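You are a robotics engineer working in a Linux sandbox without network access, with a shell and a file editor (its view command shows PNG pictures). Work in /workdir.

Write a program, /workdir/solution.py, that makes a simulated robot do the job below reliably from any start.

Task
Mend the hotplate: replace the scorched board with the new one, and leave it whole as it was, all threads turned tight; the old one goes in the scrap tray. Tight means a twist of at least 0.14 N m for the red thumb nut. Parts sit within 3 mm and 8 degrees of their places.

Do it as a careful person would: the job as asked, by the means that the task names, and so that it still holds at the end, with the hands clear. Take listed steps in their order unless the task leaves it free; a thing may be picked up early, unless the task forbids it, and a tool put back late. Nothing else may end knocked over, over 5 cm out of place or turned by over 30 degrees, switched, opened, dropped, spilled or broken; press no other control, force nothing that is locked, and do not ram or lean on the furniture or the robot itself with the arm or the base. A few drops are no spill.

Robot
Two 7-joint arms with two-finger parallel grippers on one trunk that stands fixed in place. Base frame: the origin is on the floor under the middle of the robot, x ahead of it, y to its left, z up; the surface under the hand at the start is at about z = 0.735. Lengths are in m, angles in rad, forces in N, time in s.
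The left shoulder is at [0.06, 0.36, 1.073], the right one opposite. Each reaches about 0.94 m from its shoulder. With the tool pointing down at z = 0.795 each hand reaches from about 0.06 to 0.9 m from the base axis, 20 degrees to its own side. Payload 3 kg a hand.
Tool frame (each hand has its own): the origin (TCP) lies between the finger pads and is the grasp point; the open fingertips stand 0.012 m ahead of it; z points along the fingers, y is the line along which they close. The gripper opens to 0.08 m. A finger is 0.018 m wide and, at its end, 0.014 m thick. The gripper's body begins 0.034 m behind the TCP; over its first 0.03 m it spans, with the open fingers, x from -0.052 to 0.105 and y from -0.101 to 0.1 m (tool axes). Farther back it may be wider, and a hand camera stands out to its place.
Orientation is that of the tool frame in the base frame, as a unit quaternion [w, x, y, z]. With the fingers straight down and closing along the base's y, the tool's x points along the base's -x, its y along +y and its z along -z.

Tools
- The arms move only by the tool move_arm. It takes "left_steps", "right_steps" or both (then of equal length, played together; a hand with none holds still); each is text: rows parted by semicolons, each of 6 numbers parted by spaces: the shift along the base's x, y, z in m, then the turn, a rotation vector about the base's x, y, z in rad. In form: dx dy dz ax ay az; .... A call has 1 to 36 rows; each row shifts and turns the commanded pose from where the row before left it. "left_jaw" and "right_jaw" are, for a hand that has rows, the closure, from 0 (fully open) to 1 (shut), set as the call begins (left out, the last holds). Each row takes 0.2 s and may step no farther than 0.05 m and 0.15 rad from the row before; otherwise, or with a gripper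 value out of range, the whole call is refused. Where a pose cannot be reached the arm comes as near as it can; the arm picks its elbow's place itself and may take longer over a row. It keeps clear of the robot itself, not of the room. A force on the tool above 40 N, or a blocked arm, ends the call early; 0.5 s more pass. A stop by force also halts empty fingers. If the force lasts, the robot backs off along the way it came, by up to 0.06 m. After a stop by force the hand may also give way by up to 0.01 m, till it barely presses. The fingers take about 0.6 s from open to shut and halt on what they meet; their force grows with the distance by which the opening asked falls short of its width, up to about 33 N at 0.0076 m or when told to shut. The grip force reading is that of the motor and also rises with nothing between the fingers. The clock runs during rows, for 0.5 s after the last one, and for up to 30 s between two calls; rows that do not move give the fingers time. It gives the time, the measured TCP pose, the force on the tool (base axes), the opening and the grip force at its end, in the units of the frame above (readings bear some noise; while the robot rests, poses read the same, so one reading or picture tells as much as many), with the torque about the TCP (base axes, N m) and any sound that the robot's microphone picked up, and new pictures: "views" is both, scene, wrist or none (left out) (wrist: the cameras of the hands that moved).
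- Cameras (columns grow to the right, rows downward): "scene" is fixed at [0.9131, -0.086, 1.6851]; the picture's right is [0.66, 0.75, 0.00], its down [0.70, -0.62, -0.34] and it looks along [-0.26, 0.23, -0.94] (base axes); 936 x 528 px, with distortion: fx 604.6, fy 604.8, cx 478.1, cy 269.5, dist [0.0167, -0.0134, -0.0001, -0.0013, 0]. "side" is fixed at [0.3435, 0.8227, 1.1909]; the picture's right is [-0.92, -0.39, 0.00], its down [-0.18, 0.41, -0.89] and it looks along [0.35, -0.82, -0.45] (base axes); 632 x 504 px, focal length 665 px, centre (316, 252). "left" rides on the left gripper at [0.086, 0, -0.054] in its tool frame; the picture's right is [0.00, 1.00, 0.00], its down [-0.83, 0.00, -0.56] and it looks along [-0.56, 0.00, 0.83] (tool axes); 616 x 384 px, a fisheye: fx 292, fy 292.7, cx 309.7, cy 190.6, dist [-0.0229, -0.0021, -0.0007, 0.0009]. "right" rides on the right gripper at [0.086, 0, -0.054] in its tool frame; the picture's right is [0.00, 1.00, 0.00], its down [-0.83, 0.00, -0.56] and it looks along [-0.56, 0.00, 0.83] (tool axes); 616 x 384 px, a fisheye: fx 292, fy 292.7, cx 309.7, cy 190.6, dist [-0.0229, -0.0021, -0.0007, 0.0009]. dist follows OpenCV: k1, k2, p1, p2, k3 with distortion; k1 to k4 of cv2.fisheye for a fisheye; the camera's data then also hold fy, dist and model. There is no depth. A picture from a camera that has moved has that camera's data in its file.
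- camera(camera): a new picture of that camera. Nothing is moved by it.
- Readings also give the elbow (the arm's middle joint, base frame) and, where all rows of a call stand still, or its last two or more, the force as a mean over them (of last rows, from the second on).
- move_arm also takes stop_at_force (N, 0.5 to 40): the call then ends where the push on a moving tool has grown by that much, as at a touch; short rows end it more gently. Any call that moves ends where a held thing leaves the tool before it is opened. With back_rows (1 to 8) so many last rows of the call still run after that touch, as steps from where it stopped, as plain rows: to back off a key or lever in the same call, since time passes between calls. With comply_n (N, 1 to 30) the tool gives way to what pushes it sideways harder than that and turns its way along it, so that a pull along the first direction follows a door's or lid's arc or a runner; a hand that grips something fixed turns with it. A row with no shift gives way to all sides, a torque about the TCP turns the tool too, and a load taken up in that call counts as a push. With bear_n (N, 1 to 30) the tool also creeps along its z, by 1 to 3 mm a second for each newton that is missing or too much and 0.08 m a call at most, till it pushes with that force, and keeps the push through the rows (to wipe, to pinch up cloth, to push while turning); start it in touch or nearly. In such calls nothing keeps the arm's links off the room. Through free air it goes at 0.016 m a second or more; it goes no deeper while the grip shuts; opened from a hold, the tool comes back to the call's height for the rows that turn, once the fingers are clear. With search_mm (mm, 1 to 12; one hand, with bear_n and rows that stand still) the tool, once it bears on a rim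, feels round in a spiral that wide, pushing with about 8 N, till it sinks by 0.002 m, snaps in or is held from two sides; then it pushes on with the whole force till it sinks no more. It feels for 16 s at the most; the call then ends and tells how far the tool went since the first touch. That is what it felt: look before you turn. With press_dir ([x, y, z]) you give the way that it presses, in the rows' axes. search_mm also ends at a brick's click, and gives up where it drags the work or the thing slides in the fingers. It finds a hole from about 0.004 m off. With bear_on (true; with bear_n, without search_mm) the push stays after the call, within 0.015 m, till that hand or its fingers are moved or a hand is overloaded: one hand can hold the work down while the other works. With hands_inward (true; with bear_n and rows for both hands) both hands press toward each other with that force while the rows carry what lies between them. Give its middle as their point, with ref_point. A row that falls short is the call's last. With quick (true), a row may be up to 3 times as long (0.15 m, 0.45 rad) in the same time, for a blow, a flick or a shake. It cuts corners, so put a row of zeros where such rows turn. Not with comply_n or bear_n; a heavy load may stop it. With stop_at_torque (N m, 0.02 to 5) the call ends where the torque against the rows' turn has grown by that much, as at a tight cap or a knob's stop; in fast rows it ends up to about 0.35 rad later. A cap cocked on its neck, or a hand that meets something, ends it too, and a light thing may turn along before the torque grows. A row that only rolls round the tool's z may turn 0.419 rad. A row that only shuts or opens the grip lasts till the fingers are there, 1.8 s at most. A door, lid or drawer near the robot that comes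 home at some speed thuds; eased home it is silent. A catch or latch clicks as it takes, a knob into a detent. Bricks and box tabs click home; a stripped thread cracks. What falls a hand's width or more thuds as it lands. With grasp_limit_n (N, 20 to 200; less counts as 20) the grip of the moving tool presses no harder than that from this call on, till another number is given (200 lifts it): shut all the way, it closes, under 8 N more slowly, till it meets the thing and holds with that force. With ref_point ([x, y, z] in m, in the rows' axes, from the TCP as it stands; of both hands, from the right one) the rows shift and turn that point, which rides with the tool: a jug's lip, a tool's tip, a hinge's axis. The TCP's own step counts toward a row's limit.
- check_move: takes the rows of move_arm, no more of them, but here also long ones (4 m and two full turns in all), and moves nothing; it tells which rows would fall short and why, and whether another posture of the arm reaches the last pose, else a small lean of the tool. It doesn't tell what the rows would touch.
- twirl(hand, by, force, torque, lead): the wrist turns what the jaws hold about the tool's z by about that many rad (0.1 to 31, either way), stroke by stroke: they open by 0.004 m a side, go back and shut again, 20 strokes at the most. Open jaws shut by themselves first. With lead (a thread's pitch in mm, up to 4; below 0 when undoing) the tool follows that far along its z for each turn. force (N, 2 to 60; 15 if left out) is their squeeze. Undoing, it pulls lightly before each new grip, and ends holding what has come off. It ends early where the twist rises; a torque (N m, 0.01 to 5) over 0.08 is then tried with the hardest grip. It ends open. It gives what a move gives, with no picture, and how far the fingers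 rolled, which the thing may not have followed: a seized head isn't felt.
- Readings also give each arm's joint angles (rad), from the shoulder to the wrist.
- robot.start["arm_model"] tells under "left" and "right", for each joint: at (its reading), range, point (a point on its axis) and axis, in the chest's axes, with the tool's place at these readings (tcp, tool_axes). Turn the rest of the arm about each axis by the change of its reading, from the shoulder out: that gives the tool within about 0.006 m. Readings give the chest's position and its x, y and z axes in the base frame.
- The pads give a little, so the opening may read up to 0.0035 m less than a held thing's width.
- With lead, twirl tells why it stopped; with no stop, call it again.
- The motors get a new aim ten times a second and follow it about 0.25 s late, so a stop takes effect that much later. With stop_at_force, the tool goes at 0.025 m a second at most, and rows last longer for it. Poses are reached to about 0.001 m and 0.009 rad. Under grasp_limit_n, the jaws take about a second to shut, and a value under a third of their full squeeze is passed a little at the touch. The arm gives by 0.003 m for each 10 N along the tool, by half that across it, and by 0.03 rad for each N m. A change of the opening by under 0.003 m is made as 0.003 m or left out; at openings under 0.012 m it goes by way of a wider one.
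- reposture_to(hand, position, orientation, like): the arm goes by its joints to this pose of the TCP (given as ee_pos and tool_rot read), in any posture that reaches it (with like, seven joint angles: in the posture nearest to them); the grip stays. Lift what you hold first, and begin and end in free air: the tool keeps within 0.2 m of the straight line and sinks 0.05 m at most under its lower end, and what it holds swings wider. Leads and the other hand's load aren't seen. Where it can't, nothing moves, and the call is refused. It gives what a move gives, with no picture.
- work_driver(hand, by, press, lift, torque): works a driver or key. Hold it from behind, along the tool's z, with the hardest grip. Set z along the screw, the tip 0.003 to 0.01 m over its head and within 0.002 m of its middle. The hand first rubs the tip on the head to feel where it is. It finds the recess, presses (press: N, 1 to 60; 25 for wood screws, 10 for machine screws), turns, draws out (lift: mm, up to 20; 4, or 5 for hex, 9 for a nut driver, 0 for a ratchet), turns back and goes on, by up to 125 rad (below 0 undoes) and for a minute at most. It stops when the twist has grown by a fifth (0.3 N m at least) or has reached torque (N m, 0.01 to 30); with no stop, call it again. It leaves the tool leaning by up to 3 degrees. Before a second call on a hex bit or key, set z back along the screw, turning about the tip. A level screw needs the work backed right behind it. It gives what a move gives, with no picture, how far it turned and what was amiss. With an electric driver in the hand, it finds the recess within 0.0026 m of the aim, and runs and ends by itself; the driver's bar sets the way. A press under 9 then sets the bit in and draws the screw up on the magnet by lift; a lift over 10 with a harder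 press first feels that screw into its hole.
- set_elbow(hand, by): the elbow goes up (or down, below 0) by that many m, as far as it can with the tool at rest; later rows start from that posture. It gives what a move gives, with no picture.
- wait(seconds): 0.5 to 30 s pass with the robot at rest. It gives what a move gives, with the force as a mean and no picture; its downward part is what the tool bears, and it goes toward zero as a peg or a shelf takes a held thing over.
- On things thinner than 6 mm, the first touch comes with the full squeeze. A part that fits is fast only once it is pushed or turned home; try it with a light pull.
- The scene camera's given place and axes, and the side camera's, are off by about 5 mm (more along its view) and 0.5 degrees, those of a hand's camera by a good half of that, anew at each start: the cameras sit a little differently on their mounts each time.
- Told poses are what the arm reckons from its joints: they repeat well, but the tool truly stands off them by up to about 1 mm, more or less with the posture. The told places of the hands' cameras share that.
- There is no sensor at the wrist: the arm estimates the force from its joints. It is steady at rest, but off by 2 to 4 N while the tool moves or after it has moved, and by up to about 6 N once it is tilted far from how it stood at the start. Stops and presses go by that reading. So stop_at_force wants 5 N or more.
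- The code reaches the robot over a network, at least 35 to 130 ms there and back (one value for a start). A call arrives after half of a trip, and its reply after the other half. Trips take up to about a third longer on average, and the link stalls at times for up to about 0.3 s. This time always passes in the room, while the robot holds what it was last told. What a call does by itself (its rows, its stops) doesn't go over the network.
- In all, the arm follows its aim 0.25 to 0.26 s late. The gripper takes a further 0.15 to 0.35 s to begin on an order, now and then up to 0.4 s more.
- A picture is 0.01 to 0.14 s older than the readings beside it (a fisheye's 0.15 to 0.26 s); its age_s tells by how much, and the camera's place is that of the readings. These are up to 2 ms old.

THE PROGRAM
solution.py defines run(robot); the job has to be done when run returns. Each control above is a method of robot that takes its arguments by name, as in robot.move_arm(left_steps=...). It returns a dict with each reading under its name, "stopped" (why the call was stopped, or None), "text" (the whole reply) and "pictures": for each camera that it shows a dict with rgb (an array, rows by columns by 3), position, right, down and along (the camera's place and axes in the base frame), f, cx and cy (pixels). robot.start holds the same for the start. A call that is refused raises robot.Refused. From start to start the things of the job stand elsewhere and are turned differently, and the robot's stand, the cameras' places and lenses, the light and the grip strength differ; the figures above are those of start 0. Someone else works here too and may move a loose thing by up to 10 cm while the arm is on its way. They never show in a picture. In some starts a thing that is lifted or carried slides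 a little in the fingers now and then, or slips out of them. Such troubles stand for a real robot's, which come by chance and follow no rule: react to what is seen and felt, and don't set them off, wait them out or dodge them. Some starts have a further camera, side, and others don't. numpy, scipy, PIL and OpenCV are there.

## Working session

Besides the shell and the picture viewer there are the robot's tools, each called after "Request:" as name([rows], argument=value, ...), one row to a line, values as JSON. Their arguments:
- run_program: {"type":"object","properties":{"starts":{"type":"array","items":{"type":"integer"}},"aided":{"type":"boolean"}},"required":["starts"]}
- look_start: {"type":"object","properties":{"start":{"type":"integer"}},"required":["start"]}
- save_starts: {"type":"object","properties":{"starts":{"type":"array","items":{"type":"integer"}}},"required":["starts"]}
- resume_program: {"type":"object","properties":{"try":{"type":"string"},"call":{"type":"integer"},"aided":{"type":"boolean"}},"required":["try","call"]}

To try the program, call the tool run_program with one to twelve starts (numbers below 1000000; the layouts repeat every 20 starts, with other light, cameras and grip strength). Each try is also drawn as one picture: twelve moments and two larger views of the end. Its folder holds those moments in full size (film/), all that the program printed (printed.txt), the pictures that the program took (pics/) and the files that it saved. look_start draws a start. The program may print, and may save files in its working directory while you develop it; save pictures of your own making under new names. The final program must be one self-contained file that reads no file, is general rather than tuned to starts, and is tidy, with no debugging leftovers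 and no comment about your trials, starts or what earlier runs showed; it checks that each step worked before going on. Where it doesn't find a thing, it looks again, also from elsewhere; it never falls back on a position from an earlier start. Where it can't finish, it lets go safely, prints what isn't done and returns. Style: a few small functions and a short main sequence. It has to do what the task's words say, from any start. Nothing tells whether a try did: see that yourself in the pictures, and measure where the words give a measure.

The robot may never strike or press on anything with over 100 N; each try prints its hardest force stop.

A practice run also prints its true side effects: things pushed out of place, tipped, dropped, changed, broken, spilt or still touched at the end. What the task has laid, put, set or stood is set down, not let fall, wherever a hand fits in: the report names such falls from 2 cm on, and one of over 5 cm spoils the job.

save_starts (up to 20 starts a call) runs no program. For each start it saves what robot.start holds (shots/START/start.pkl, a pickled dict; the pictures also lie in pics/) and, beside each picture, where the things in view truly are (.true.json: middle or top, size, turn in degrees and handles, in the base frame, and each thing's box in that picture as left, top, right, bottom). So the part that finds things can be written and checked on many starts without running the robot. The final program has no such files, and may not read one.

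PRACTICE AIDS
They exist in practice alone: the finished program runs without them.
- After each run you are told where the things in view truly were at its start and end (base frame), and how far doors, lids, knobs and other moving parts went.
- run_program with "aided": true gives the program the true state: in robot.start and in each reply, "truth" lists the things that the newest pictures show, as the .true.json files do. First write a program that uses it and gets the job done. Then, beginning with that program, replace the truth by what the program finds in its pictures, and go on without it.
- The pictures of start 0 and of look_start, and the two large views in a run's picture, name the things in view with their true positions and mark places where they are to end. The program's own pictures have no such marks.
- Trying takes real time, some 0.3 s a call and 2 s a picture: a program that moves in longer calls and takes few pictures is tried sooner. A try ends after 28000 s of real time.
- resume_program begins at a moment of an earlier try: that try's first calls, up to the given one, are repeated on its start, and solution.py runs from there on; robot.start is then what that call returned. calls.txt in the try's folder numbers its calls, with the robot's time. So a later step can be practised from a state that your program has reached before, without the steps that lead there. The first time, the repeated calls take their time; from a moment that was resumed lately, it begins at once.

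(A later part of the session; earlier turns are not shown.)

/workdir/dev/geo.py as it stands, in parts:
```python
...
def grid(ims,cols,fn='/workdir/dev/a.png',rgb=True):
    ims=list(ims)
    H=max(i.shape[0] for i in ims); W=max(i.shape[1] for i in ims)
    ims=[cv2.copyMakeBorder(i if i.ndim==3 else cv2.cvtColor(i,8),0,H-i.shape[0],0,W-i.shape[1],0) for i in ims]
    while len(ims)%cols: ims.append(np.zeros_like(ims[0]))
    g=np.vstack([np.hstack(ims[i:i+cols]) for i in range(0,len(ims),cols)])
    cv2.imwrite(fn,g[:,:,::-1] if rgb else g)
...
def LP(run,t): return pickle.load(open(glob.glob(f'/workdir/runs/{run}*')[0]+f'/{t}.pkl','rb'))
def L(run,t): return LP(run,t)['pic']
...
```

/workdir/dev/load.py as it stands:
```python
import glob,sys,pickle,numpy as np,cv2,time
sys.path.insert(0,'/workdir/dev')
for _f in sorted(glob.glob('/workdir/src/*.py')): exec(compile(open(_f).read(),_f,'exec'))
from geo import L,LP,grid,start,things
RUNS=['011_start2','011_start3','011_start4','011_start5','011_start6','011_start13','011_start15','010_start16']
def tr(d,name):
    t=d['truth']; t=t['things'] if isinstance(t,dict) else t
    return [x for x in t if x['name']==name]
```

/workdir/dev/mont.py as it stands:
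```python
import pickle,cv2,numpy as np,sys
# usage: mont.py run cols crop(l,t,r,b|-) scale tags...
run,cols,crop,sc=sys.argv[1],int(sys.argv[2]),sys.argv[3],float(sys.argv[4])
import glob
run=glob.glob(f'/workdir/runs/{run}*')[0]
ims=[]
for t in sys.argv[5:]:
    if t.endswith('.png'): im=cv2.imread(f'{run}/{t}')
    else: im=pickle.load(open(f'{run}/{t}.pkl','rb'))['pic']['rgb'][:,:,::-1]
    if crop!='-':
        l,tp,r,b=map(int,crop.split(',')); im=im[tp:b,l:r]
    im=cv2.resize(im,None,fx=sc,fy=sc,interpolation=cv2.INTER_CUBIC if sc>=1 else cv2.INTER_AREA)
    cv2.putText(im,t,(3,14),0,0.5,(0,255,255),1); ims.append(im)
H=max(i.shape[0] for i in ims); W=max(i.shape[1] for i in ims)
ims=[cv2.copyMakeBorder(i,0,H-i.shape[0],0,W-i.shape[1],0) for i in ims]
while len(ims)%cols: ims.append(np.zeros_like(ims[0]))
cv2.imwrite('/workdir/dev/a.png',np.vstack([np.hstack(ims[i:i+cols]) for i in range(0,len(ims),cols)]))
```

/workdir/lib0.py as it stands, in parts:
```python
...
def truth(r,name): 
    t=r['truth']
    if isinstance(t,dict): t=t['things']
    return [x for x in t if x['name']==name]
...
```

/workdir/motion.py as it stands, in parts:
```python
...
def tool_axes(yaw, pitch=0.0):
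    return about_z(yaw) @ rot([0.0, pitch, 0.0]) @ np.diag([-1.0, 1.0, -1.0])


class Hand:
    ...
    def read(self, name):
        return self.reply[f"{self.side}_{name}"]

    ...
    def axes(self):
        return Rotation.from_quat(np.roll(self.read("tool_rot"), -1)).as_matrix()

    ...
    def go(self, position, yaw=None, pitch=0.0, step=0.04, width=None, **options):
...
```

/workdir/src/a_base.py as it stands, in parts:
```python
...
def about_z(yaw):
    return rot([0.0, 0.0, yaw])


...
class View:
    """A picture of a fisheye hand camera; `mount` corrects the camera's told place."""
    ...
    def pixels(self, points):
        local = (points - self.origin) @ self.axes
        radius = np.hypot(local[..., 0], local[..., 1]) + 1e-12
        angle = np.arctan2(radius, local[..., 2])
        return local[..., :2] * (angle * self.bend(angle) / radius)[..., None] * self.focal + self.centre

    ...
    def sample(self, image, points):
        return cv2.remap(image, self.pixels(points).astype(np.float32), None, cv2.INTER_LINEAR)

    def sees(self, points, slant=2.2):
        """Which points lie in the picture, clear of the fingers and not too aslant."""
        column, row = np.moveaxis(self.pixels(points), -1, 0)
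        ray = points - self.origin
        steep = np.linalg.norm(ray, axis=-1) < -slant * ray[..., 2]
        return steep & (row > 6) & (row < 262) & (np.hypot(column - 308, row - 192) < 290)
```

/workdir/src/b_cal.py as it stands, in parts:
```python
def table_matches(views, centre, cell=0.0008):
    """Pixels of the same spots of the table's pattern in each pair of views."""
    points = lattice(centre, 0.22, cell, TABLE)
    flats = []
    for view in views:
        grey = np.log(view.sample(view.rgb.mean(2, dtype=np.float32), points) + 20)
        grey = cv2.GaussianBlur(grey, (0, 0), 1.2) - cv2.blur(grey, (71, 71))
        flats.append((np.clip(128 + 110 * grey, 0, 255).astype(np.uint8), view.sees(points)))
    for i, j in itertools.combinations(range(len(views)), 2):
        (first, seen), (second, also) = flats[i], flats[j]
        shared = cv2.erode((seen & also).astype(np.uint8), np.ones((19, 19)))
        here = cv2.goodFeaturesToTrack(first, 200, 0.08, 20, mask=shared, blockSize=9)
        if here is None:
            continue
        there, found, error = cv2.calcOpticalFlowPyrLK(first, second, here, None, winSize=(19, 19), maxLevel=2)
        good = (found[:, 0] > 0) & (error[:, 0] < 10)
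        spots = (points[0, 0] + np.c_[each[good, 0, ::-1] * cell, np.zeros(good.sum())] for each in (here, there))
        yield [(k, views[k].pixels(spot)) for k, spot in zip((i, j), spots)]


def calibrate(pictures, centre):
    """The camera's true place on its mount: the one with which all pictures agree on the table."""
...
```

```bash
cd /workdir && python3 - <<'E'
import re
s=open('src/b_cal.py').read()
s=s.replace('''        grey = np.log(view.sample(view.rgb.mean(2, dtype=np.float32), points) + 20)
        grey = cv2.GaussianBlur(grey, (0, 0), 1.2) - cv2.blur(grey, (71, 71))
        flats.append((np.clip(128 + 110 * grey, 0, 255).astype(np.uint8), view.sees(points)))''','''        grey = view.sample(view.rgb.mean(2, dtype=np.float32), points) + 1
        seen = view.sees(points).astype(np.float32)
        level = cv2.blur(grey * seen, (91, 91)) / (cv2.blur(seen, (91, 91)) + 1e-6) + 1
        flats.append((np.clip(95 * cv2.GaussianBlur(grey, (0, 0), 1.2) / level, 0, 255).astype(np.uint8), seen > 0))''')
open('src/b_cal.py','w').write(s)
E
cat > /tmp/t2.py <<'E'
import sys; sys.path.insert(0,'/workdir/dev')
from load import *
np.set_printoptions(suppress=True,linewidth=200)
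M=pickle.load(open('/workdir/dev/mounts.pkl','rb'))
for r in RUNS:
    D=[LP(r,f'cal{i}') for i in range(5)]; P=[d['pic'] for d in D]; c=D[1]['p'][:2]
    m,n,med=calibrate(P,c)
    m2,n2,med2=calibrate([P[i] for i in (0,1,2,4)],c)
    print(r,np.round(m*1e3,2),n,'%.3f'%(med*1e3),'| nopitch diff',np.round((m2-m)*1e3,2),n2); M[r]=m
    if r in RUNS[5:7]:
      for d in D:
        v=View(d['pic'],np.zeros(6)); print('   ',np.round(d['R'].T@(v.origin-d['p'])*1e3,1),np.round(Rotation.from_matrix(d['R'].T@v.axes).as_rotvec()*1e3,1),d['pic']['age_s'])
pickle.dump(M,open('/workdir/dev/mounts.pkl','wb'))
E
python3 /tmp/t2.py
```

```text
011_start2 [  2.82   1.02  -0.19   8.03 -12.33   7.76] 142 0.460 | nopitch diff [-0.29  0.3  -0.26  0.83  0.31  3.71] 82
011_start3 [ 2.59  0.22  2.51 -5.14  3.96  3.42] 211 0.269 | nopitch diff [-0.04 -0.14 -0.01 -0.64  0.56 -1.03] 135
011_start4 [ 0.12  0.64 -3.15 -5.35 10.96 -5.13] 235 0.245 | nopitch diff [-0.21 -0.43  0.59 -1.03  1.97 -4.4 ] 149
011_start5 [ 0.75 -0.44 -2.39  3.26 -2.11  2.85] 167 0.344 | nopitch diff [-0.    0.53  0.19  2.67 -1.88  5.53] 98
011_start6 [ 1.99  1.34 -2.85  4.94 -0.06 -5.14] 196 0.356 | nopitch diff [-0.04  0.14  0.34  0.89 -1.61  4.58] 139
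011_start13 [ 0.42  1.7   1.93  4.17 -4.59  3.63] 213 0.293 | nopitch diff [-0.01  0.2   0.31  1.12 -1.64  3.46] 157
    [ 85.8  -0.3 -53.6] [-467.9 -468.8 1520.7] 0.182
    [ 86.7  -0.4 -54. ] [-468.7 -467.3 1524.8] 0.18
    [ 85.9  -1.1 -53.5] [-470.5 -466.1 1510.3] 0.19
    [ 85.6   0.  -54.1] [-464.2 -467.1 1517.9] 0.177
    [ 86.3   0.5 -54.1] [-467.7 -468.8 1519. ] 0.164
011_start15 [-0.77 -1.43  1.26  3.5  -0.05  0.55] 151 0.435 | nopitch diff [ 0.35  0.58 -0.01  2.55 -5.08 10.64] 99
    [ 86.2   0.4 -53.4] [-470.2 -468.4 1520.6] 0.188
    [ 85.6   0.2 -53.7] [-467.8 -470.5 1526.4] 0.217
    [ 85.8   0.1 -53.6] [-470.2 -466.  1512.4] 0.212
    [ 86.4   0.6 -53.7] [-467.7 -468.7 1520.6] 0.209
    [ 86.8   0.5 -54.5] [-465.  -467.7 1520.3] 0.206
010_start16 [ 1.32  2.01  0.38 -2.11  0.82 -3.09] 218 0.246 | nopitch diff [-0.04  0.24 -0.27  0.44 -0.01  0.73] 148
```

```bash
cd /workdir
cat > solution.py <<'E'
import sys,time,pickle; sys.path.insert(0,'/workdir')
from motion import *
from lib0 import truth
def run(robot):
    log=open('log.txt','w'); sys.stdout=log
    Lh,Rh=Hand(robot,'left'),Hand(robot,'right')
    def snap(tag,A=Lh,n=2):
        tr=[]
        for i in range(n+1):
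            if i: A.reply=robot.wait(seconds=0.5)
            tr.append(np.round(np.r_[A.position-A.aim,Rotation.from_matrix(A.axes@tool_axes(A.yaw,A.pitch).T).as_rotvec()]*1e3,1))
        print(tag,*tr,sep='\n   ')
        r=robot.camera(camera=A.side)
        pickle.dump(dict(pic=r['pictures'][A.side],p=A.position,R=A.axes,aim=A.aim,truth=r['truth'],opening=A.read('opening')),open(f'{tag}.pkl','wb'))
        return r
    Rh.go([0.40,-0.45,1.0])
    Lh.go([0.53,0.15,1.05]); r=snap('o0',n=5)
    H=np.array(truth(r,'hotplate')[0]['centre'][:2])
    for i,dy in enumerate((-0.14,0.11,0.36)):
        Lh.go([H[0]-0.12,H[1]+dy,0.98]); snap(f'm{i}')
    C=np.array([min(H[0],0.72),H[1]+0.30])
    for i,(off,z,y) in enumerate([((0,0),0.86,1.5),((0,0),0.86,0),((0,0),0.86,-1.5),((0,0),0.86,-3.0),((0,0),0.80,-3.0),((0,0),0.80,-1.5),((0,0),0.80,0),((0,0),0.80,1.5),((0.05,-0.04),0.86,0),((0.05,0.04),0.86,0)]):
        Lh.go([*(C+off),z],y); snap(f'cal{i}',n=5 if i<2 else 2)
    s=truth(r,'heat sensor')[0]['centre'][:2]
    for i,y in enumerate((0,-1.5,-3.0)):
        Lh.go([*s,0.85],y); snap(f's{i}')
    log.flush()
E
```

```text
(no output)
```

Request:
run_program(starts=[0,14,15,16,7,4], aided=true)

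```text
start 0: the program ran to its end; ended at 78 s after 78 calls; force stops 0; side effects: none; picture: runs/012_start0/film.png
truly, at the start (base frame, m): hotplate middle [0.765, 0.15, 0.766], turned -76.0 degrees; new board middle [0.654, 0.382, 0.745], turned -113.0 degrees; air duct middle [0.717, 0.128, 0.756], turned -76.0 degrees; heating coil middle [0.76, 0.168, 0.78], turned -76.0 degrees; heat sensor middle [0.757, 0.18, 0.796], turned -76.0 degrees; red thumb nut middle [0.777, 0.1, 0.784], turned -76.0 degrees; red thumb nut middle [0.816, 0.237, 0.784], turned -76.0 degrees; red thumb nut middle [0.679, 0.202, 0.784], turned -76.0 degrees; scorched board middle [0.726, 0.11, 0.753], turned -76.0 degrees; scrap top [0.715, -0.131, 0.739], turned -98.0 degrees; scrap tray middle [0.715, -0.131, 0.746], turned -98.0 degrees; soldering gun plug middle [0.868, -0.075, 0.773], turned -99.0 degrees; power strip switch middle [0.899, -0.08, 0.765], turned to 12.0 degrees (shut -12.0, open 12.0); timer knob middle [0.665, -0.426, 0.747], turned -90.0 degrees; white gear middle [0.745, -0.425, 0.745], turned -90.0 degrees; soldering gun cord middle [0.929, -0.071, 0.758]
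truly, at the end (base frame, m): hotplate middle [0.765, 0.15, 0.766], turned -76.0 degrees; new board middle [0.654, 0.382, 0.745], turned -113.0 degrees; air duct middle [0.717, 0.128, 0.756], turned -76.0 degrees; heating coil middle [0.76, 0.168, 0.78], turned -76.0 degrees; heat sensor middle [0.757, 0.18, 0.796], turned -76.0 degrees; red thumb nut middle [0.777, 0.1, 0.784], turned -76.0 degrees; red thumb nut middle [0.816, 0.237, 0.784], turned -76.0 degrees; red thumb nut middle [0.679, 0.202, 0.784], turned -76.0 degrees; scorched board middle [0.726, 0.11, 0.753], turned -76.0 degrees; scrap top [0.715, -0.131, 0.739], turned -98.0 degrees; black clip lead middle [1.019, 0.142, 0.752]; red clip lead middle [1.017, 0.128, 0.75]; soldering gun plug middle [0.868, -0.075, 0.773], turned -99.0 degrees; power strip switch middle [0.899, -0.08, 0.765], turned to 12.0 degrees (shut -12.0, open 12.0); red multimeter probe middle [1.02, 0.065, 0.739], turned 70.0 degrees; soldering gun cord middle [0.929, -0.071, 0.758]
truly, parts that move: power strip switch turns from -12 (shut) to 12 (open) degrees: 12 at the start, 12 to 12 on the way, 12 at the end

start 14: the program ran to its end; ended at 79 s after 78 calls; force stops 0; side effects: none; picture: runs/012_start14/film.png
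truly, at the start (base frame, m): hotplate middle [0.746, 0.247, 0.766], turned -93.0 degrees; new board middle [0.709, 0.483, 0.745], turned 58.0 degrees; air duct middle [0.693, 0.24, 0.756], turned -93.0 degrees; heating coil middle [0.747, 0.266, 0.78], turned -93.0 degrees; heat sensor middle [0.748, 0.277, 0.796], turned -93.0 degrees; red thumb nut middle [0.743, 0.195, 0.784], turned -93.0 degrees; red thumb nut middle [0.821, 0.314, 0.784], turned -93.0 degrees; red thumb nut middle [0.679, 0.322, 0.784], turned -93.0 degrees; scorched board middle [0.696, 0.22, 0.753], turned -93.0 degrees; scrap top [0.719, -0.045, 0.739], turned -61.0 degrees; scrap tray middle [0.719, -0.045, 0.746], turned -61.0 degrees; timer knob middle [0.665, -0.326, 0.747], turned -90.0 degrees
truly, at the end (base frame, m): hotplate middle [0.746, 0.247, 0.766], turned -93.0 degrees; new board middle [0.709, 0.483, 0.745], turned 58.0 degrees; air duct middle [0.693, 0.24, 0.756], turned -93.0 degrees; heating coil middle [0.747, 0.266, 0.78], turned -93.0 degrees; heat sensor middle [0.748, 0.277, 0.796], turned -93.0 degrees; red thumb nut middle [0.743, 0.195, 0.784], turned -93.0 degrees; red thumb nut middle [0.821, 0.314, 0.784], turned -93.0 degrees; red thumb nut middle [0.679, 0.322, 0.784], turned -93.0 degrees; scorched board middle [0.696, 0.22, 0.753], turned -93.0 degrees; scrap top [0.719, -0.045, 0.739], turned -61.0 degrees; soldering gun plug middle [0.868, 0.025, 0.773], turned -99.0 degrees; black clip lead middle [1.019, 0.242, 0.752]; red clip lead middle [1.017, 0.228, 0.75]; power strip switch middle [0.9, 0.02, 0.765], turned to 12.0 degrees (shut -12.0, open 12.0); red multimeter probe middle [1.02, 0.165, 0.739], turned 70.0 degrees; soldering gun cord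 middle [0.929, 0.029, 0.758]
truly, parts that move: power strip switch turns from -12 (shut) to 12 (open) degrees: 12 at the start, 12 to 12 on the way, 12 at the end

start 15: the program ran to its end; ended at 76 s after 78 calls; force stops 0; side effects: none; picture: runs/012_start15/film.png
truly, at the start (base frame, m): hotplate middle [0.775, 0.182, 0.766], turned -79.0 degrees; new board middle [0.82, 0.439, 0.745], turned 9.0 degrees; air duct middle [0.726, 0.162, 0.756], turned -79.0 degrees; heating coil middle [0.772, 0.2, 0.78], turned -79.0 degrees; heat sensor middle [0.77, 0.211, 0.796], turned -79.0 degrees; red thumb nut middle [0.785, 0.131, 0.784], turned -79.0 degrees; red thumb nut middle [0.831, 0.265, 0.784], turned -79.0 degrees; red thumb nut middle [0.692, 0.238, 0.784], turned -79.0 degrees; scorched board middle [0.734, 0.143, 0.753], turned -79.0 degrees; scrap top [0.749, -0.125, 0.739], turned -107.0 degrees; scrap tray middle [0.749, -0.125, 0.746], turned -107.0 degrees; timer knob middle [0.715, -0.376, 0.747], turned -90.0 degrees; black box capacitor middle [0.685, 0.67, 0.751], turned -90.0 degrees; soldering gun plug middle [0.918, -0.024, 0.773], turned -99.0 degrees; white gear middle [0.795, -0.375, 0.745], turned -90.0 degrees; contact block middle [0.682, -0.445, 0.753], turned -90.0 degrees
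truly, at the end (base frame, m): hotplate middle [0.775, 0.182, 0.766], turned -79.0 degrees; new board middle [0.82, 0.439, 0.745], turned 9.0 degrees; air duct middle [0.726, 0.162, 0.756], turned -79.0 degrees; heating coil middle [0.772, 0.2, 0.78], turned -79.0 degrees; heat sensor middle [0.77, 0.211, 0.796], turned -79.0 degrees; red thumb nut middle [0.785, 0.131, 0.784], turned -79.0 degrees; red thumb nut middle [0.831, 0.265, 0.784], turned -79.0 degrees; red thumb nut middle [0.692, 0.238, 0.784], turned -79.0 degrees; scorched board middle [0.734, 0.143, 0.753], turned -79.0 degrees; scrap top [0.749, -0.125, 0.739], turned -107.0 degrees; soldering gun plug middle [0.918, -0.024, 0.773], turned -99.0 degrees; power strip switch middle [0.95, -0.03, 0.765], turned to 12.0 degrees (shut -12.0, open 12.0); red clip lead middle [1.067, 0.178, 0.75]; black clip lead middle [1.069, 0.193, 0.752]; soldering gun cord middle [0.979, -0.021, 0.758]; red multimeter probe middle [1.07, 0.116, 0.739], turned 70.0 degrees
truly, parts that move: power strip switch turns from -12 (shut) to 12 (open) degrees: 12 at the start, 12 to 12 on the way, 12 at the end

start 16: the program ran to its end; ended at 78 s after 78 calls; force stops 0; side effects: none; picture: runs/012_start16/film.png
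truly, at the start (base frame, m): hotplate middle [0.763, 0.105, 0.766], turned -100.0 degrees; new board middle [0.742, 0.347, 0.745], turned 178.0 degrees; air duct middle [0.71, 0.104, 0.756], turned -100.0 degrees; heating coil middle [0.766, 0.123, 0.78], turned -100.0 degrees; heat sensor middle [0.768, 0.134, 0.796], turned -100.0 degrees; red thumb nut middle [0.754, 0.054, 0.784], turned -100.0 degrees; red thumb nut middle [0.845, 0.163, 0.784], turned -100.0 degrees; red thumb nut middle [0.705, 0.187, 0.784], turned -100.0 degrees; scorched board middle [0.71, 0.083, 0.753], turned -100.0 degrees; scrap top [0.759, -0.161, 0.739], turned -58.0 degrees; scrap tray middle [0.759, -0.161, 0.746], turned -58.0 degrees; black box capacitor middle [0.685, 0.62, 0.751], turned -90.0 degrees
truly, at the end (base frame, m): hotplate middle [0.763, 0.105, 0.766], turned -100.0 degrees; new board middle [0.742, 0.347, 0.745], turned 178.0 degrees; air duct middle [0.71, 0.104, 0.756], turned -100.0 degrees; heating coil middle [0.766, 0.123, 0.78], turned -100.0 degrees; heat sensor middle [0.768, 0.134, 0.796], turned -100.0 degrees; red thumb nut middle [0.754, 0.054, 0.784], turned -100.0 degrees; red thumb nut middle [0.845, 0.163, 0.784], turned -100.0 degrees; red thumb nut middle [0.705, 0.187, 0.784], turned -100.0 degrees; scorched board middle [0.71, 0.083, 0.753], turned -100.0 degrees; scrap top [0.759, -0.161, 0.739], turned -58.0 degrees; soldering gun plug middle [0.918, -0.075, 0.773], turned -99.0 degrees; power strip switch middle [0.949, -0.08, 0.765], turned to 12.0 degrees (shut -12.0, open 12.0); soldering gun cord middle [0.979, -0.071, 0.758]; scrap tray middle [0.759, -0.161, 0.746], turned -58.0 degrees; red clip lead middle [1.067, 0.128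, 0.75]; black clip lead middle [1.069, 0.142, 0.752]
truly, parts that move: power strip switch turns from -12 (shut) to 12 (open) degrees: 12 at the start, 12 to 12 on the way, 12 at the end

start 7: the program ran to its end; ended at 84 s after 78 calls; force stops 0; side effects: none; picture: runs/012_start7/film.png
truly, at the start (base frame, m): hotplate middle [0.656, 0.129, 0.766], turned -87.0 degrees; new board middle [0.676, 0.356, 0.745], turned 132.0 degrees; air duct middle [0.604, 0.116, 0.756], turned -87.0 degrees; heating coil middle [0.655, 0.147, 0.78], turned -87.0 degrees; heat sensor middle [0.655, 0.159, 0.796], turned -87.0 degrees; red thumb nut middle [0.658, 0.077, 0.784], turned -87.0 degrees; red thumb nut middle [0.724, 0.203, 0.784], turned -87.0 degrees; red thumb nut middle [0.582, 0.196, 0.784], turned -87.0 degrees; scorched board middle [0.609, 0.097, 0.753], turned -87.0 degrees; scrap top [0.674, -0.208, 0.739], turned -120.0 degrees; scrap tray middle [0.674, -0.208, 0.746], turned -120.0 degrees; soldering gun plug middle [0.818, -0.075, 0.773], turned -99.0 degrees; power strip switch middle [0.849, -0.08, 0.765], turned to 12.0 degrees (shut -12.0, open 12.0); black box capacitor middle [0.585, 0.62, 0.751], turned -90.0 degrees; timer knob middle [0.615, -0.426, 0.747], turned -90.0 degrees; soldering gun cord middle [0.879, -0.071, 0.758]
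truly, at the end (base frame, m): hotplate middle [0.656, 0.129, 0.766], turned -87.0 degrees; new board middle [0.676, 0.356, 0.745], turned 132.0 degrees; air duct middle [0.604, 0.116, 0.756], turned -87.0 degrees; heating coil middle [0.655, 0.147, 0.78], turned -87.0 degrees; heat sensor middle [0.655, 0.159, 0.796], turned -87.0 degrees; red thumb nut middle [0.658, 0.077, 0.784], turned -87.0 degrees; red thumb nut middle [0.724, 0.203, 0.784], turned -87.0 degrees; red thumb nut middle [0.582, 0.196, 0.784], turned -87.0 degrees; scorched board middle [0.609, 0.097, 0.753], turned -87.0 degrees; scrap top [0.674, -0.208, 0.739], turned -120.0 degrees; soldering gun plug middle [0.818, -0.075, 0.773], turned -99.0 degrees; contact block middle [0.582, -0.495, 0.753], turned -90.0 degrees; power strip switch middle [0.849, -0.08, 0.765], turned to 12.0 degrees (shut -12.0, open 12.0); red clip lead middle [0.967, 0.128, 0.75]; black clip lead middle [0.969, 0.142, 0.752]; timer knob middle [0.615, -0.426, 0.747], turned -90.0 degrees
truly, parts that move: power strip switch turns from -12 (shut) to 12 (open) degrees: 12 at the start, 12 to 12 on the way, 12 at the end

start 4: the program ran to its end; ended at 82 s after 78 calls; force stops 0; side effects: none; picture: runs/012_start4/film.png
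truly, at the start (base frame, m): hotplate middle [0.585, 0.212, 0.766], turned -88.0 degrees; new board middle [0.519, 0.451, 0.745], turned 115.0 degrees; air duct middle [0.534, 0.2, 0.756], turned -88.0 degrees; heating coil middle [0.585, 0.23, 0.78], turned -88.0 degrees; heat sensor middle [0.584, 0.242, 0.796], turned -88.0 degrees; red thumb nut middle [0.587, 0.16, 0.784], turned -88.0 degrees; red thumb nut middle [0.654, 0.285, 0.784], turned -88.0 degrees; red thumb nut middle [0.512, 0.281, 0.784], turned -88.0 degrees; scorched board middle [0.538, 0.18, 0.753], turned -88.0 degrees; scrap top [0.535, -0.062, 0.739], turned -58.0 degrees; scrap tray middle [0.535, -0.062, 0.746], turned -58.0 degrees; soldering gun plug middle [0.718, 0.026, 0.773], turned -99.0 degrees; power strip switch middle [0.75, 0.02, 0.765], turned to 12.0 degrees (shut -12.0, open 12.0); black box capacitor middle [0.485, 0.72, 0.751], turned -90.0 degrees; soldering gun cord middle [0.779, 0.029, 0.758]; timer knob middle [0.515, -0.326, 0.747], turned -90.0 degrees
truly, at the end (base frame, m): hotplate middle [0.585, 0.212, 0.766], turned -88.0 degrees; new board middle [0.519, 0.451, 0.745], turned 115.0 degrees; air duct middle [0.534, 0.2, 0.756], turned -88.0 degrees; heating coil middle [0.585, 0.23, 0.78], turned -88.0 degrees; heat sensor middle [0.584, 0.242, 0.796], turned -88.0 degrees; red thumb nut middle [0.587, 0.16, 0.784], turned -88.0 degrees; red thumb nut middle [0.654, 0.285, 0.784], turned -88.0 degrees; red thumb nut middle [0.512, 0.281, 0.784], turned -88.0 degrees; scorched board middle [0.538, 0.18, 0.753], turned -88.0 degrees; scrap top [0.535, -0.062, 0.739], turned -58.0 degrees; contact block middle [0.482, -0.395, 0.753], turned -90.0 degrees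; soldering gun plug middle [0.718, 0.026, 0.773], turned -99.0 degrees; switch cam middle [0.49, -0.458, 0.742], turned -90.0 degrees; power strip switch middle [0.75, 0.02, 0.765], turned to 12.0 degrees (shut -12.0, open 12.0); red clip lead middle [0.867, 0.228, 0.75]; black clip lead middle [0.869, 0.243, 0.752]
truly, parts that move: power strip switch turns from -12 (shut) to 12 (open) degrees: 12 at the start, 12 to 12 on the way, 12 at the end
```

```bash
cd /workdir && tr -d '\n' < runs/012_start15/log.txt | sed 's/  */ /g; s/\(cal[0-9]\|m[0-9]\|s[0-9]\)/\n\1/g' | sed 's/\[ /[/g; s/ \]/]/g' | cut -c1-260 | head -12; cat > /tmp/t2.py <<'E'
import sys; sys.path.insert(0,'/workdir/dev')
from load import *
np.set_printoptions(suppress=True,linewidth=200)
M=pickle.load(open('/workdir/dev/mounts.pkl','rb'))
for s in (0,14,15,16,7,4):
    r=f'012_start{s}'
    D=[LP(r,f'cal{i}') for i in range(10)]; P=[d['pic'] for d in D]; c=D[1]['p'][:2]
    m,n,med=calibrate(P,c); M[r]=m
    print(r,np.round(m*1e3,2),n,'%.3f'%(med*1e3))
    for sub in ((0,1,2,3,8),(0,2,4,6,9),(1,3,5,7,8)):
        m2,n2,med2=calibrate([P[i] for i in sub],c); print('    ',sub,np.round((m2-m)*1e3,2),n2,'%.3f'%(med2*1e3))
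pickle.dump(M,open('/workdir/dev/mounts.pkl','wb'))
E
python3 /tmp/t2.py
```

```text
o0 [0. -0.2 0.2 4. 0. 2.] [-0.1 0.3 -0.3 0. 0. 0.] [-0.1 0.3 -0.3 0. 0. 0.] [-0.1 0.3 -0.3 0. 0. 0.] [-0.1 0.3 -0.3 0. 0. 0.] [-0.1 0.3 -0.3 0. 0. 0.]
m0 [-0.1 0.1 0.1 2. 2. 0.] [-0.3 0.3 -0.3 0. 0. 0.] [-0.3 0.3 -0.3 0. 0. 0.]
m1 [-0.6 -0.5 -0.1 -4. -2. -2.] [-0.2 -0. 0.1 0. 0. 0.] [-0.2 -0. 0. 0. 0. 0.]
m2 [-0.2 0.4 -0.7 -2. 0. 0.] [-0.2 -0. -0.7 0. 0. 0.] [-0.2 -0. -0.7 0. 0. 0.]
cal0 [0.7 -0.3 0.1 2.8 -0.1 2.9] [-0. 0.5 0.4 4.3 1.3 1.5] [-0. 0.4 0.4 4.3 1.3 1.5] [-0. 0.4 0.4 4.3 1.3 1.5] [-0. 0.5 0.4 4.3 1.3 1.5] [-0. 0.4 0.4 4.3 1.3 1.5]
cal1 [-0.1 -0.5 0. 6. 0. -10.] [-0.1 0. 0. 4. 0. 0.] [-0.1 0. 0. 4. 0. 0.] [-0.1 0. 0. 4. 0. 0.] [-0.1 0. 0. 4. 0. 0.] [-0.1 0. 0. 4. 0. 0.]
cal2 [-0.2 -0.4 0.2 4.3 -1.3 -5.8] [-0.3 -0.2 0.2 1.5 -1.4 2.7] [-0.3 -0.2 0.1 1.5 -1.4 2.7]
cal3 [-0.3 -0.1 -0.1 4.1 -1.7 -3.5] [-0.3 0.5 0. 4.1 -1.7 0.5] [-0.3 0.5 -0. 4.1 -1.7 0.5]
cal4 [-0.1 -0.5 0.1 2.1 -1.9 0.5] [-0.3 -0.4 0.2 4.1 -1.7 0.5] [-0.3 -0.4 0.1 4.1 -1.7 0.5]
cal5 [-0.4 1. 0.3 -0.1 2.8 4.2] [0. 0.3 0.4 -0.1 2.8 -2.9] [0. 0.3 0.4 -0.1 2.8 -2.9]
cal6 [0.1 0.4 0.3 2. -2. 6.] [-0.5 -0.7 0.1 2. -2. -2.] [-0.5 -0.6 0. 2. -2. -2.]
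cal7 [0.1 -0.4 -0.1 1.5 1.4 10.] [0.1 -0.4 -0.1 1.5 1.4 -1.4] [0.1 -0.4 -0.2 1.5 1.4 -1.4]
012_start0 [ 2.16 -2.68 -2.95 -3.58 -0.3   2.25] 604 0.278
     (0, 1, 2, 3, 8) [ 0.59  0.24 -0.33  1.03 -2.95  3.15] 192 0.238
     (0, 2, 4, 6, 9) [-0.37 -0.12  0.12 -0.77  1.36  0.07] 135 0.270
     (1, 3, 5, 7, 8) [ 0.41 -0.03  0.01  0.06 -1.78  1.42] 137 0.222
012_start14 [-0.98 -3.1   5.9  -3.51  2.79 -4.44] 424 0.349
     (0, 1, 2, 3, 8) [ 0.61 -0.16  0.33 -0.44 -3.12  3.59] 142 0.345
     (0, 2, 4, 6, 9) [-0.53  0.21 -0.19  1.6   4.73 -6.94] 99 0.315
     (1, 3, 5, 7, 8) [ 0.23 -0.41 -0.07 -2.46 -2.24  2.74] 98 0.291
012_start15 [-1.08 -2.09  0.89 -0.03 -0.12  1.31] 709 0.199
     (0, 1, 2, 3, 8) [ 0.05  0.3  -0.16  1.17 -0.06 -0.61] 214 0.138
     (0, 2, 4, 6, 9) [ 0.02  0.16  0.2   0.78 -0.67  1.31] 149 0.208
     (1, 3, 5, 7, 8) [ 0.11 -0.15  0.04 -0.54 -0.22 -0.13] 147 0.203
012_start16 [ 1.33  2.11 -0.93 -2.47 -0.99  1.15] 563 0.320
     (0, 1, 2, 3, 8) [-0.43  0.02 -0.16 -0.92  2.83 -4.37] 143 0.334
     (0, 2, 4, 6, 9) [-0.25  0.33  0.12  2.44  0.94  1.76] 136 0.249
     (1, 3, 5, 7, 8) [-0.27 -0.36 -0.09 -2.89  2.3  -3.87] 121 0.247
012_start7 [ 0.4  -0.05  5.32 -4.34  1.    2.51] 597 0.234
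     (0, 1, 2, 3, 8) [ 0.28 -0.16  0.49 -0.36 -0.7  -0.87] 192 0.210
     (0, 2, 4, 6, 9) [ 0.01  0.21 -0.37  0.92  0.47 -1.16] 122 0.231
     (1, 3, 5, 7, 8) [-0.13 -0.12  0.11 -0.66  0.73 -0.68] 117 0.225
012_start4 [ 0.51  0.56 -3.23 -5.84  8.9  -5.7 ] 800 0.187
     (0, 1, 2, 3, 8) [ 0.24  0.12  0.32  0.69 -0.84 -0.12] 246 0.166
     (0, 2, 4, 6, 9) [-0.01 -0.08 -0.06 -0.25  0.38 -1.93] 177 0.148
     (1, 3, 5, 7, 8) [ 0.1   0.19 -0.11  0.68 -0.42  0.23] 173 0.172
```

```bash
cd /workdir && python3 dev/mont.py 007 3 - 0.85 k0 c0 c2 d0 e0 e2 n6 'air duct_t' 'heating coil_t'
```

```text
(no output)
```

View /workdir/dev/a.png

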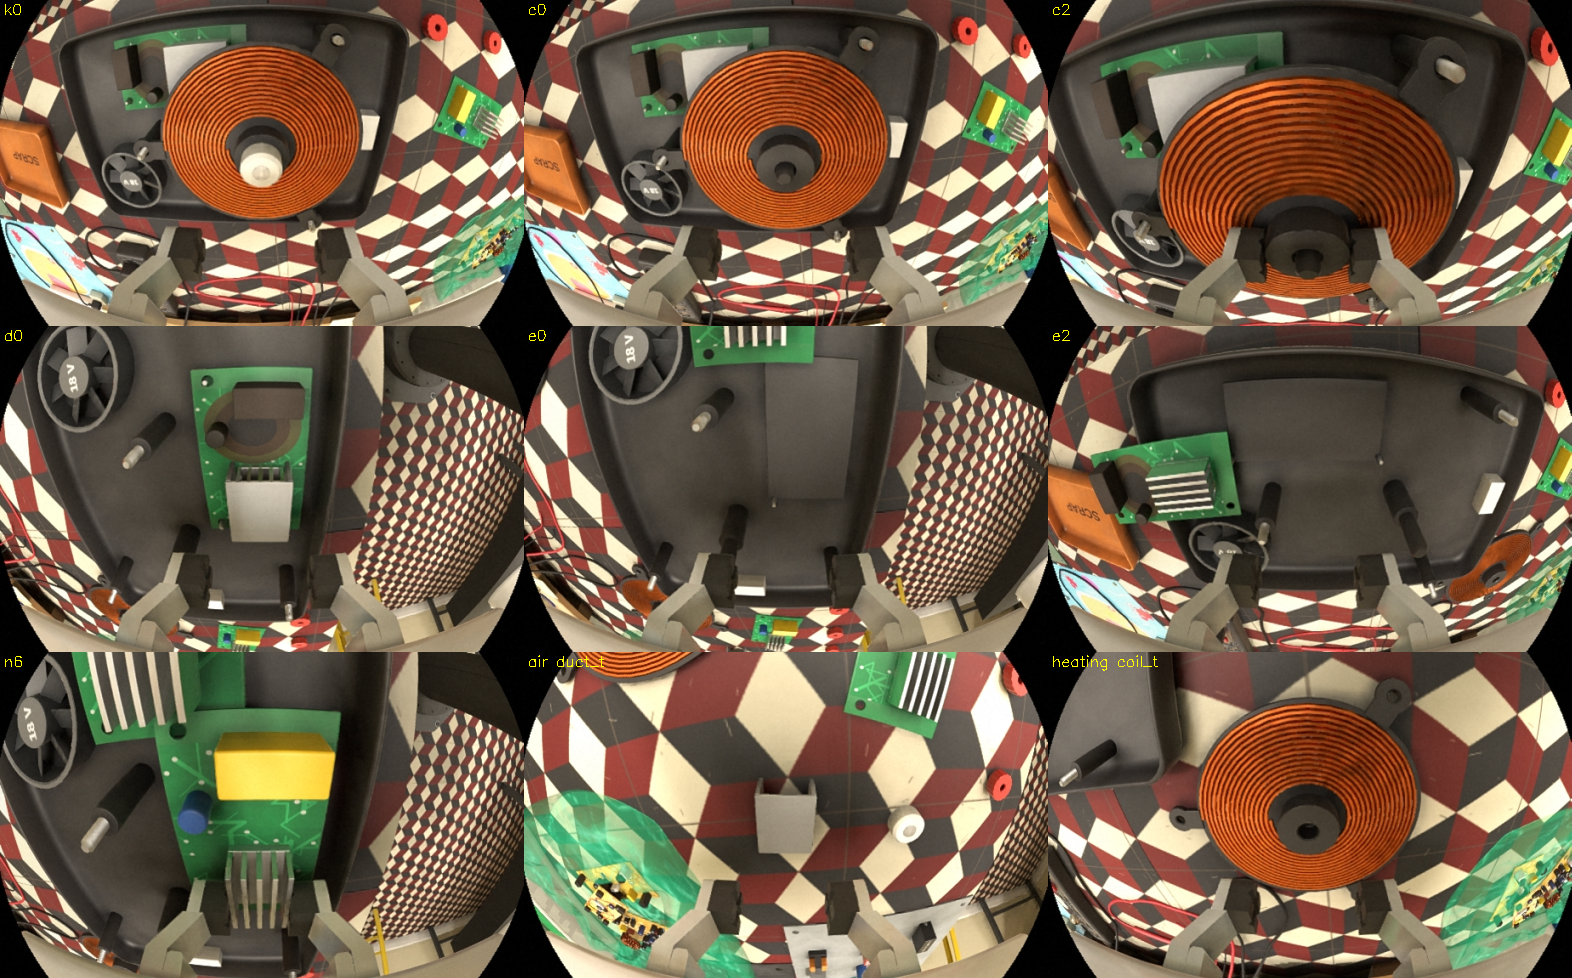

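```bash
cd /workdir && cat > /tmp/v.py <<'E'
import sys; sys.path.insert(0,'/workdir/dev')
from load import *
X1=np.array([1.4,2.2,3.55,-0.5,2.6,-2.5])*1e-3
def ar(run,t,P,h,size=380,g=1.3):
    v=View(L(run,t),X1); u=v.pixels(np.array(P,float)); s=size/2/h
    im=cv2.warpAffine(v.rgb,np.array([[s,0,size/2-u[0]*s],[0,s,size/2-u[1]*s]]),(size,size),flags=cv2.INTER_CUBIC)
    im=(255*(im/255.)**(1/g)).astype(np.uint8); cv2.putText(im,f'{run} {t}',(3,14),0,0.5,(255,255,0),1); return im
d=LP('007','c0'); H=tr(d,'hotplate')[0]; print(H['centre'],H['yaw'])
W=lambda x,y,z: [*(about_z(np.radians(H['yaw']))[:2,:2]@[x,y]+H['centre'][:2]),z]
for t in ('m0','m1'): d=LP('008',t); print(t,d['p'],[x['centre'] for x in tr(d,'red thumb nut')])
ims=[ar('008','m0',LP('008','m0')['p']-[0,0,0.015],70),ar('008','m1',LP('008','m1')['p']-[0,0,0.015],70),ar('007','c2',W(-.071,-.071,.78),45),ar('007','c0',W(.052,0,.78),30),
 ar('007','c0',W(-.03,0,.79),45),ar('007','n6',W(.052,0,.778),45),ar('007','e2',W(-.014,-.027,.746),25),ar('007','d0',W(.074,-.027,.746),25),
 ar('007','air duct_t',tr(LP('007','air duct_t'),'heat sensor')[0]['centre'],40),ar('007','s1',LP('007','s1')['p'],60),ar('003','n1',LP('003','n1')['p']-[0,0,.02],70),ar('007','d3',LP('007','d3')['p']-[0,0,.01],90)]
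grid(ims,4)
E
python3 /tmp/v.py
```

```text
[0.596, 0.086, 0.766] -96.0
m0 [0.5327 0.1643 0.8204] [[0.52, 0.42, 0.741], [0.52, 0.34, 0.741], [0.532, 0.164, 0.812]]
m1 [0.5327 0.1635 0.8002] [[0.52, 0.42, 0.741], [0.52, 0.34, 0.741], [0.533, 0.163, 0.792]]
```

View /workdir/dev/a.png

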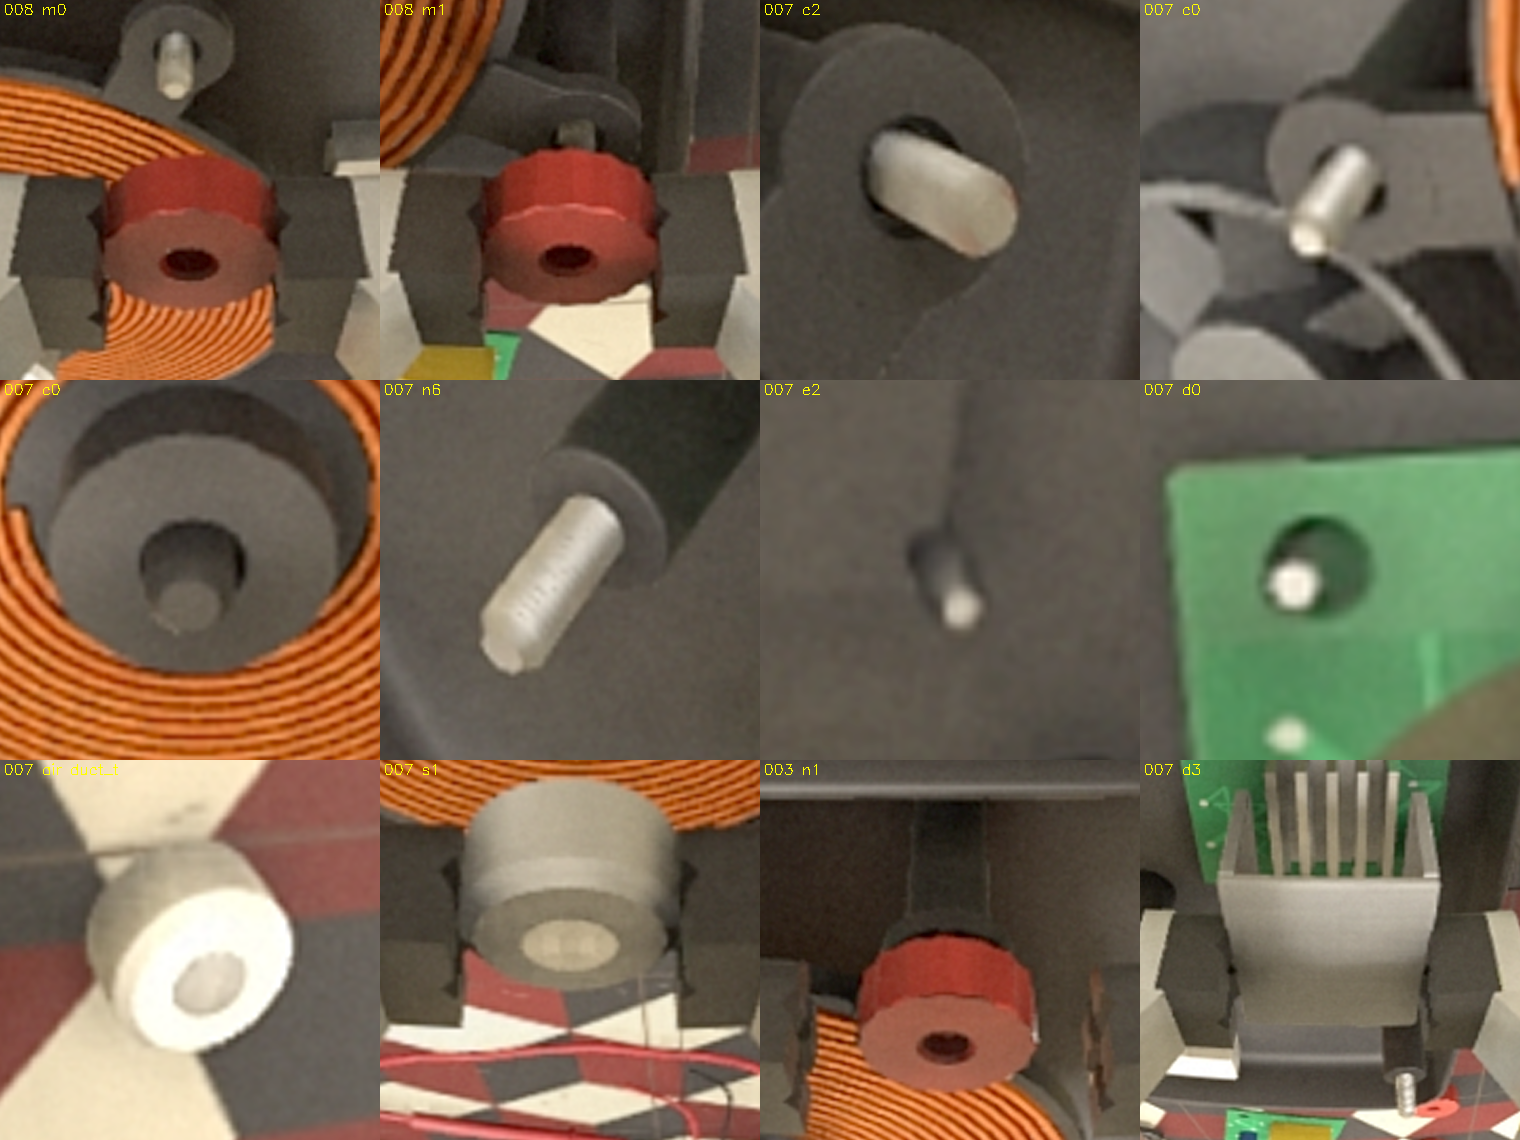

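```bash
cd /workdir && cat > /tmp/v.py <<'E'
import sys; sys.path.insert(0,'/workdir/dev')
from load import *
M=pickle.load(open('/workdir/dev/mounts.pkl','rb'))
X1=np.array([1.4,2.2,3.55,-0.5,2.6,-2.5])*1e-3
def polar(v,c,yaw,z):
    r,a=np.meshgrid(np.arange(0.012,0.096,0.0003),np.radians(np.arange(-180,180,0.25)),indexing='ij')
    P=np.stack([c[0]+r*np.cos(a+yaw),c[1]+r*np.sin(a+yaw),0*r+z],-1)
    im=(255*(v.sample(v.rgb,P)/255.)**(1/1.4)).astype(np.uint8)
    for k in range(20,96,10): im[int((k-12)/0.3),::8]=(0,255,255)
    for k in range(0,1440,120): im[::8,k]=(0,255,255)
    return im
ims=[]
d=LP('007','heating coil_t'); t=tr(d,'heating coil')[0]; print(t)
c=np.array(t['centre'][:2])+about_z(np.radians(t['yaw']))[:2,:2]@[-0.0115,0]
ims.append(polar(View(d['pic'],X1),c,np.radians(t['yaw']),0.742))
for s,tag in ((15,'s1'),(4,'s2')):
    d=LP(f'012_start{s}',tag); t=tr(d,'heat sensor')[0]
    ims.append(polar(View(d['pic'],M[f'012_start{s}']),t['centre'],np.radians(t['yaw']),0.778))
grid(ims,1)
E
python3 /tmp/v.py
```

```text
{'name': 'heating coil', 'centre': [0.739, 0.259, 0.744], 'size': [0.159, 0.159, 0.018], 'yaw': -96.0, 'tilt': 0, 'foot_top_z': [0.735, 0.753]}
```

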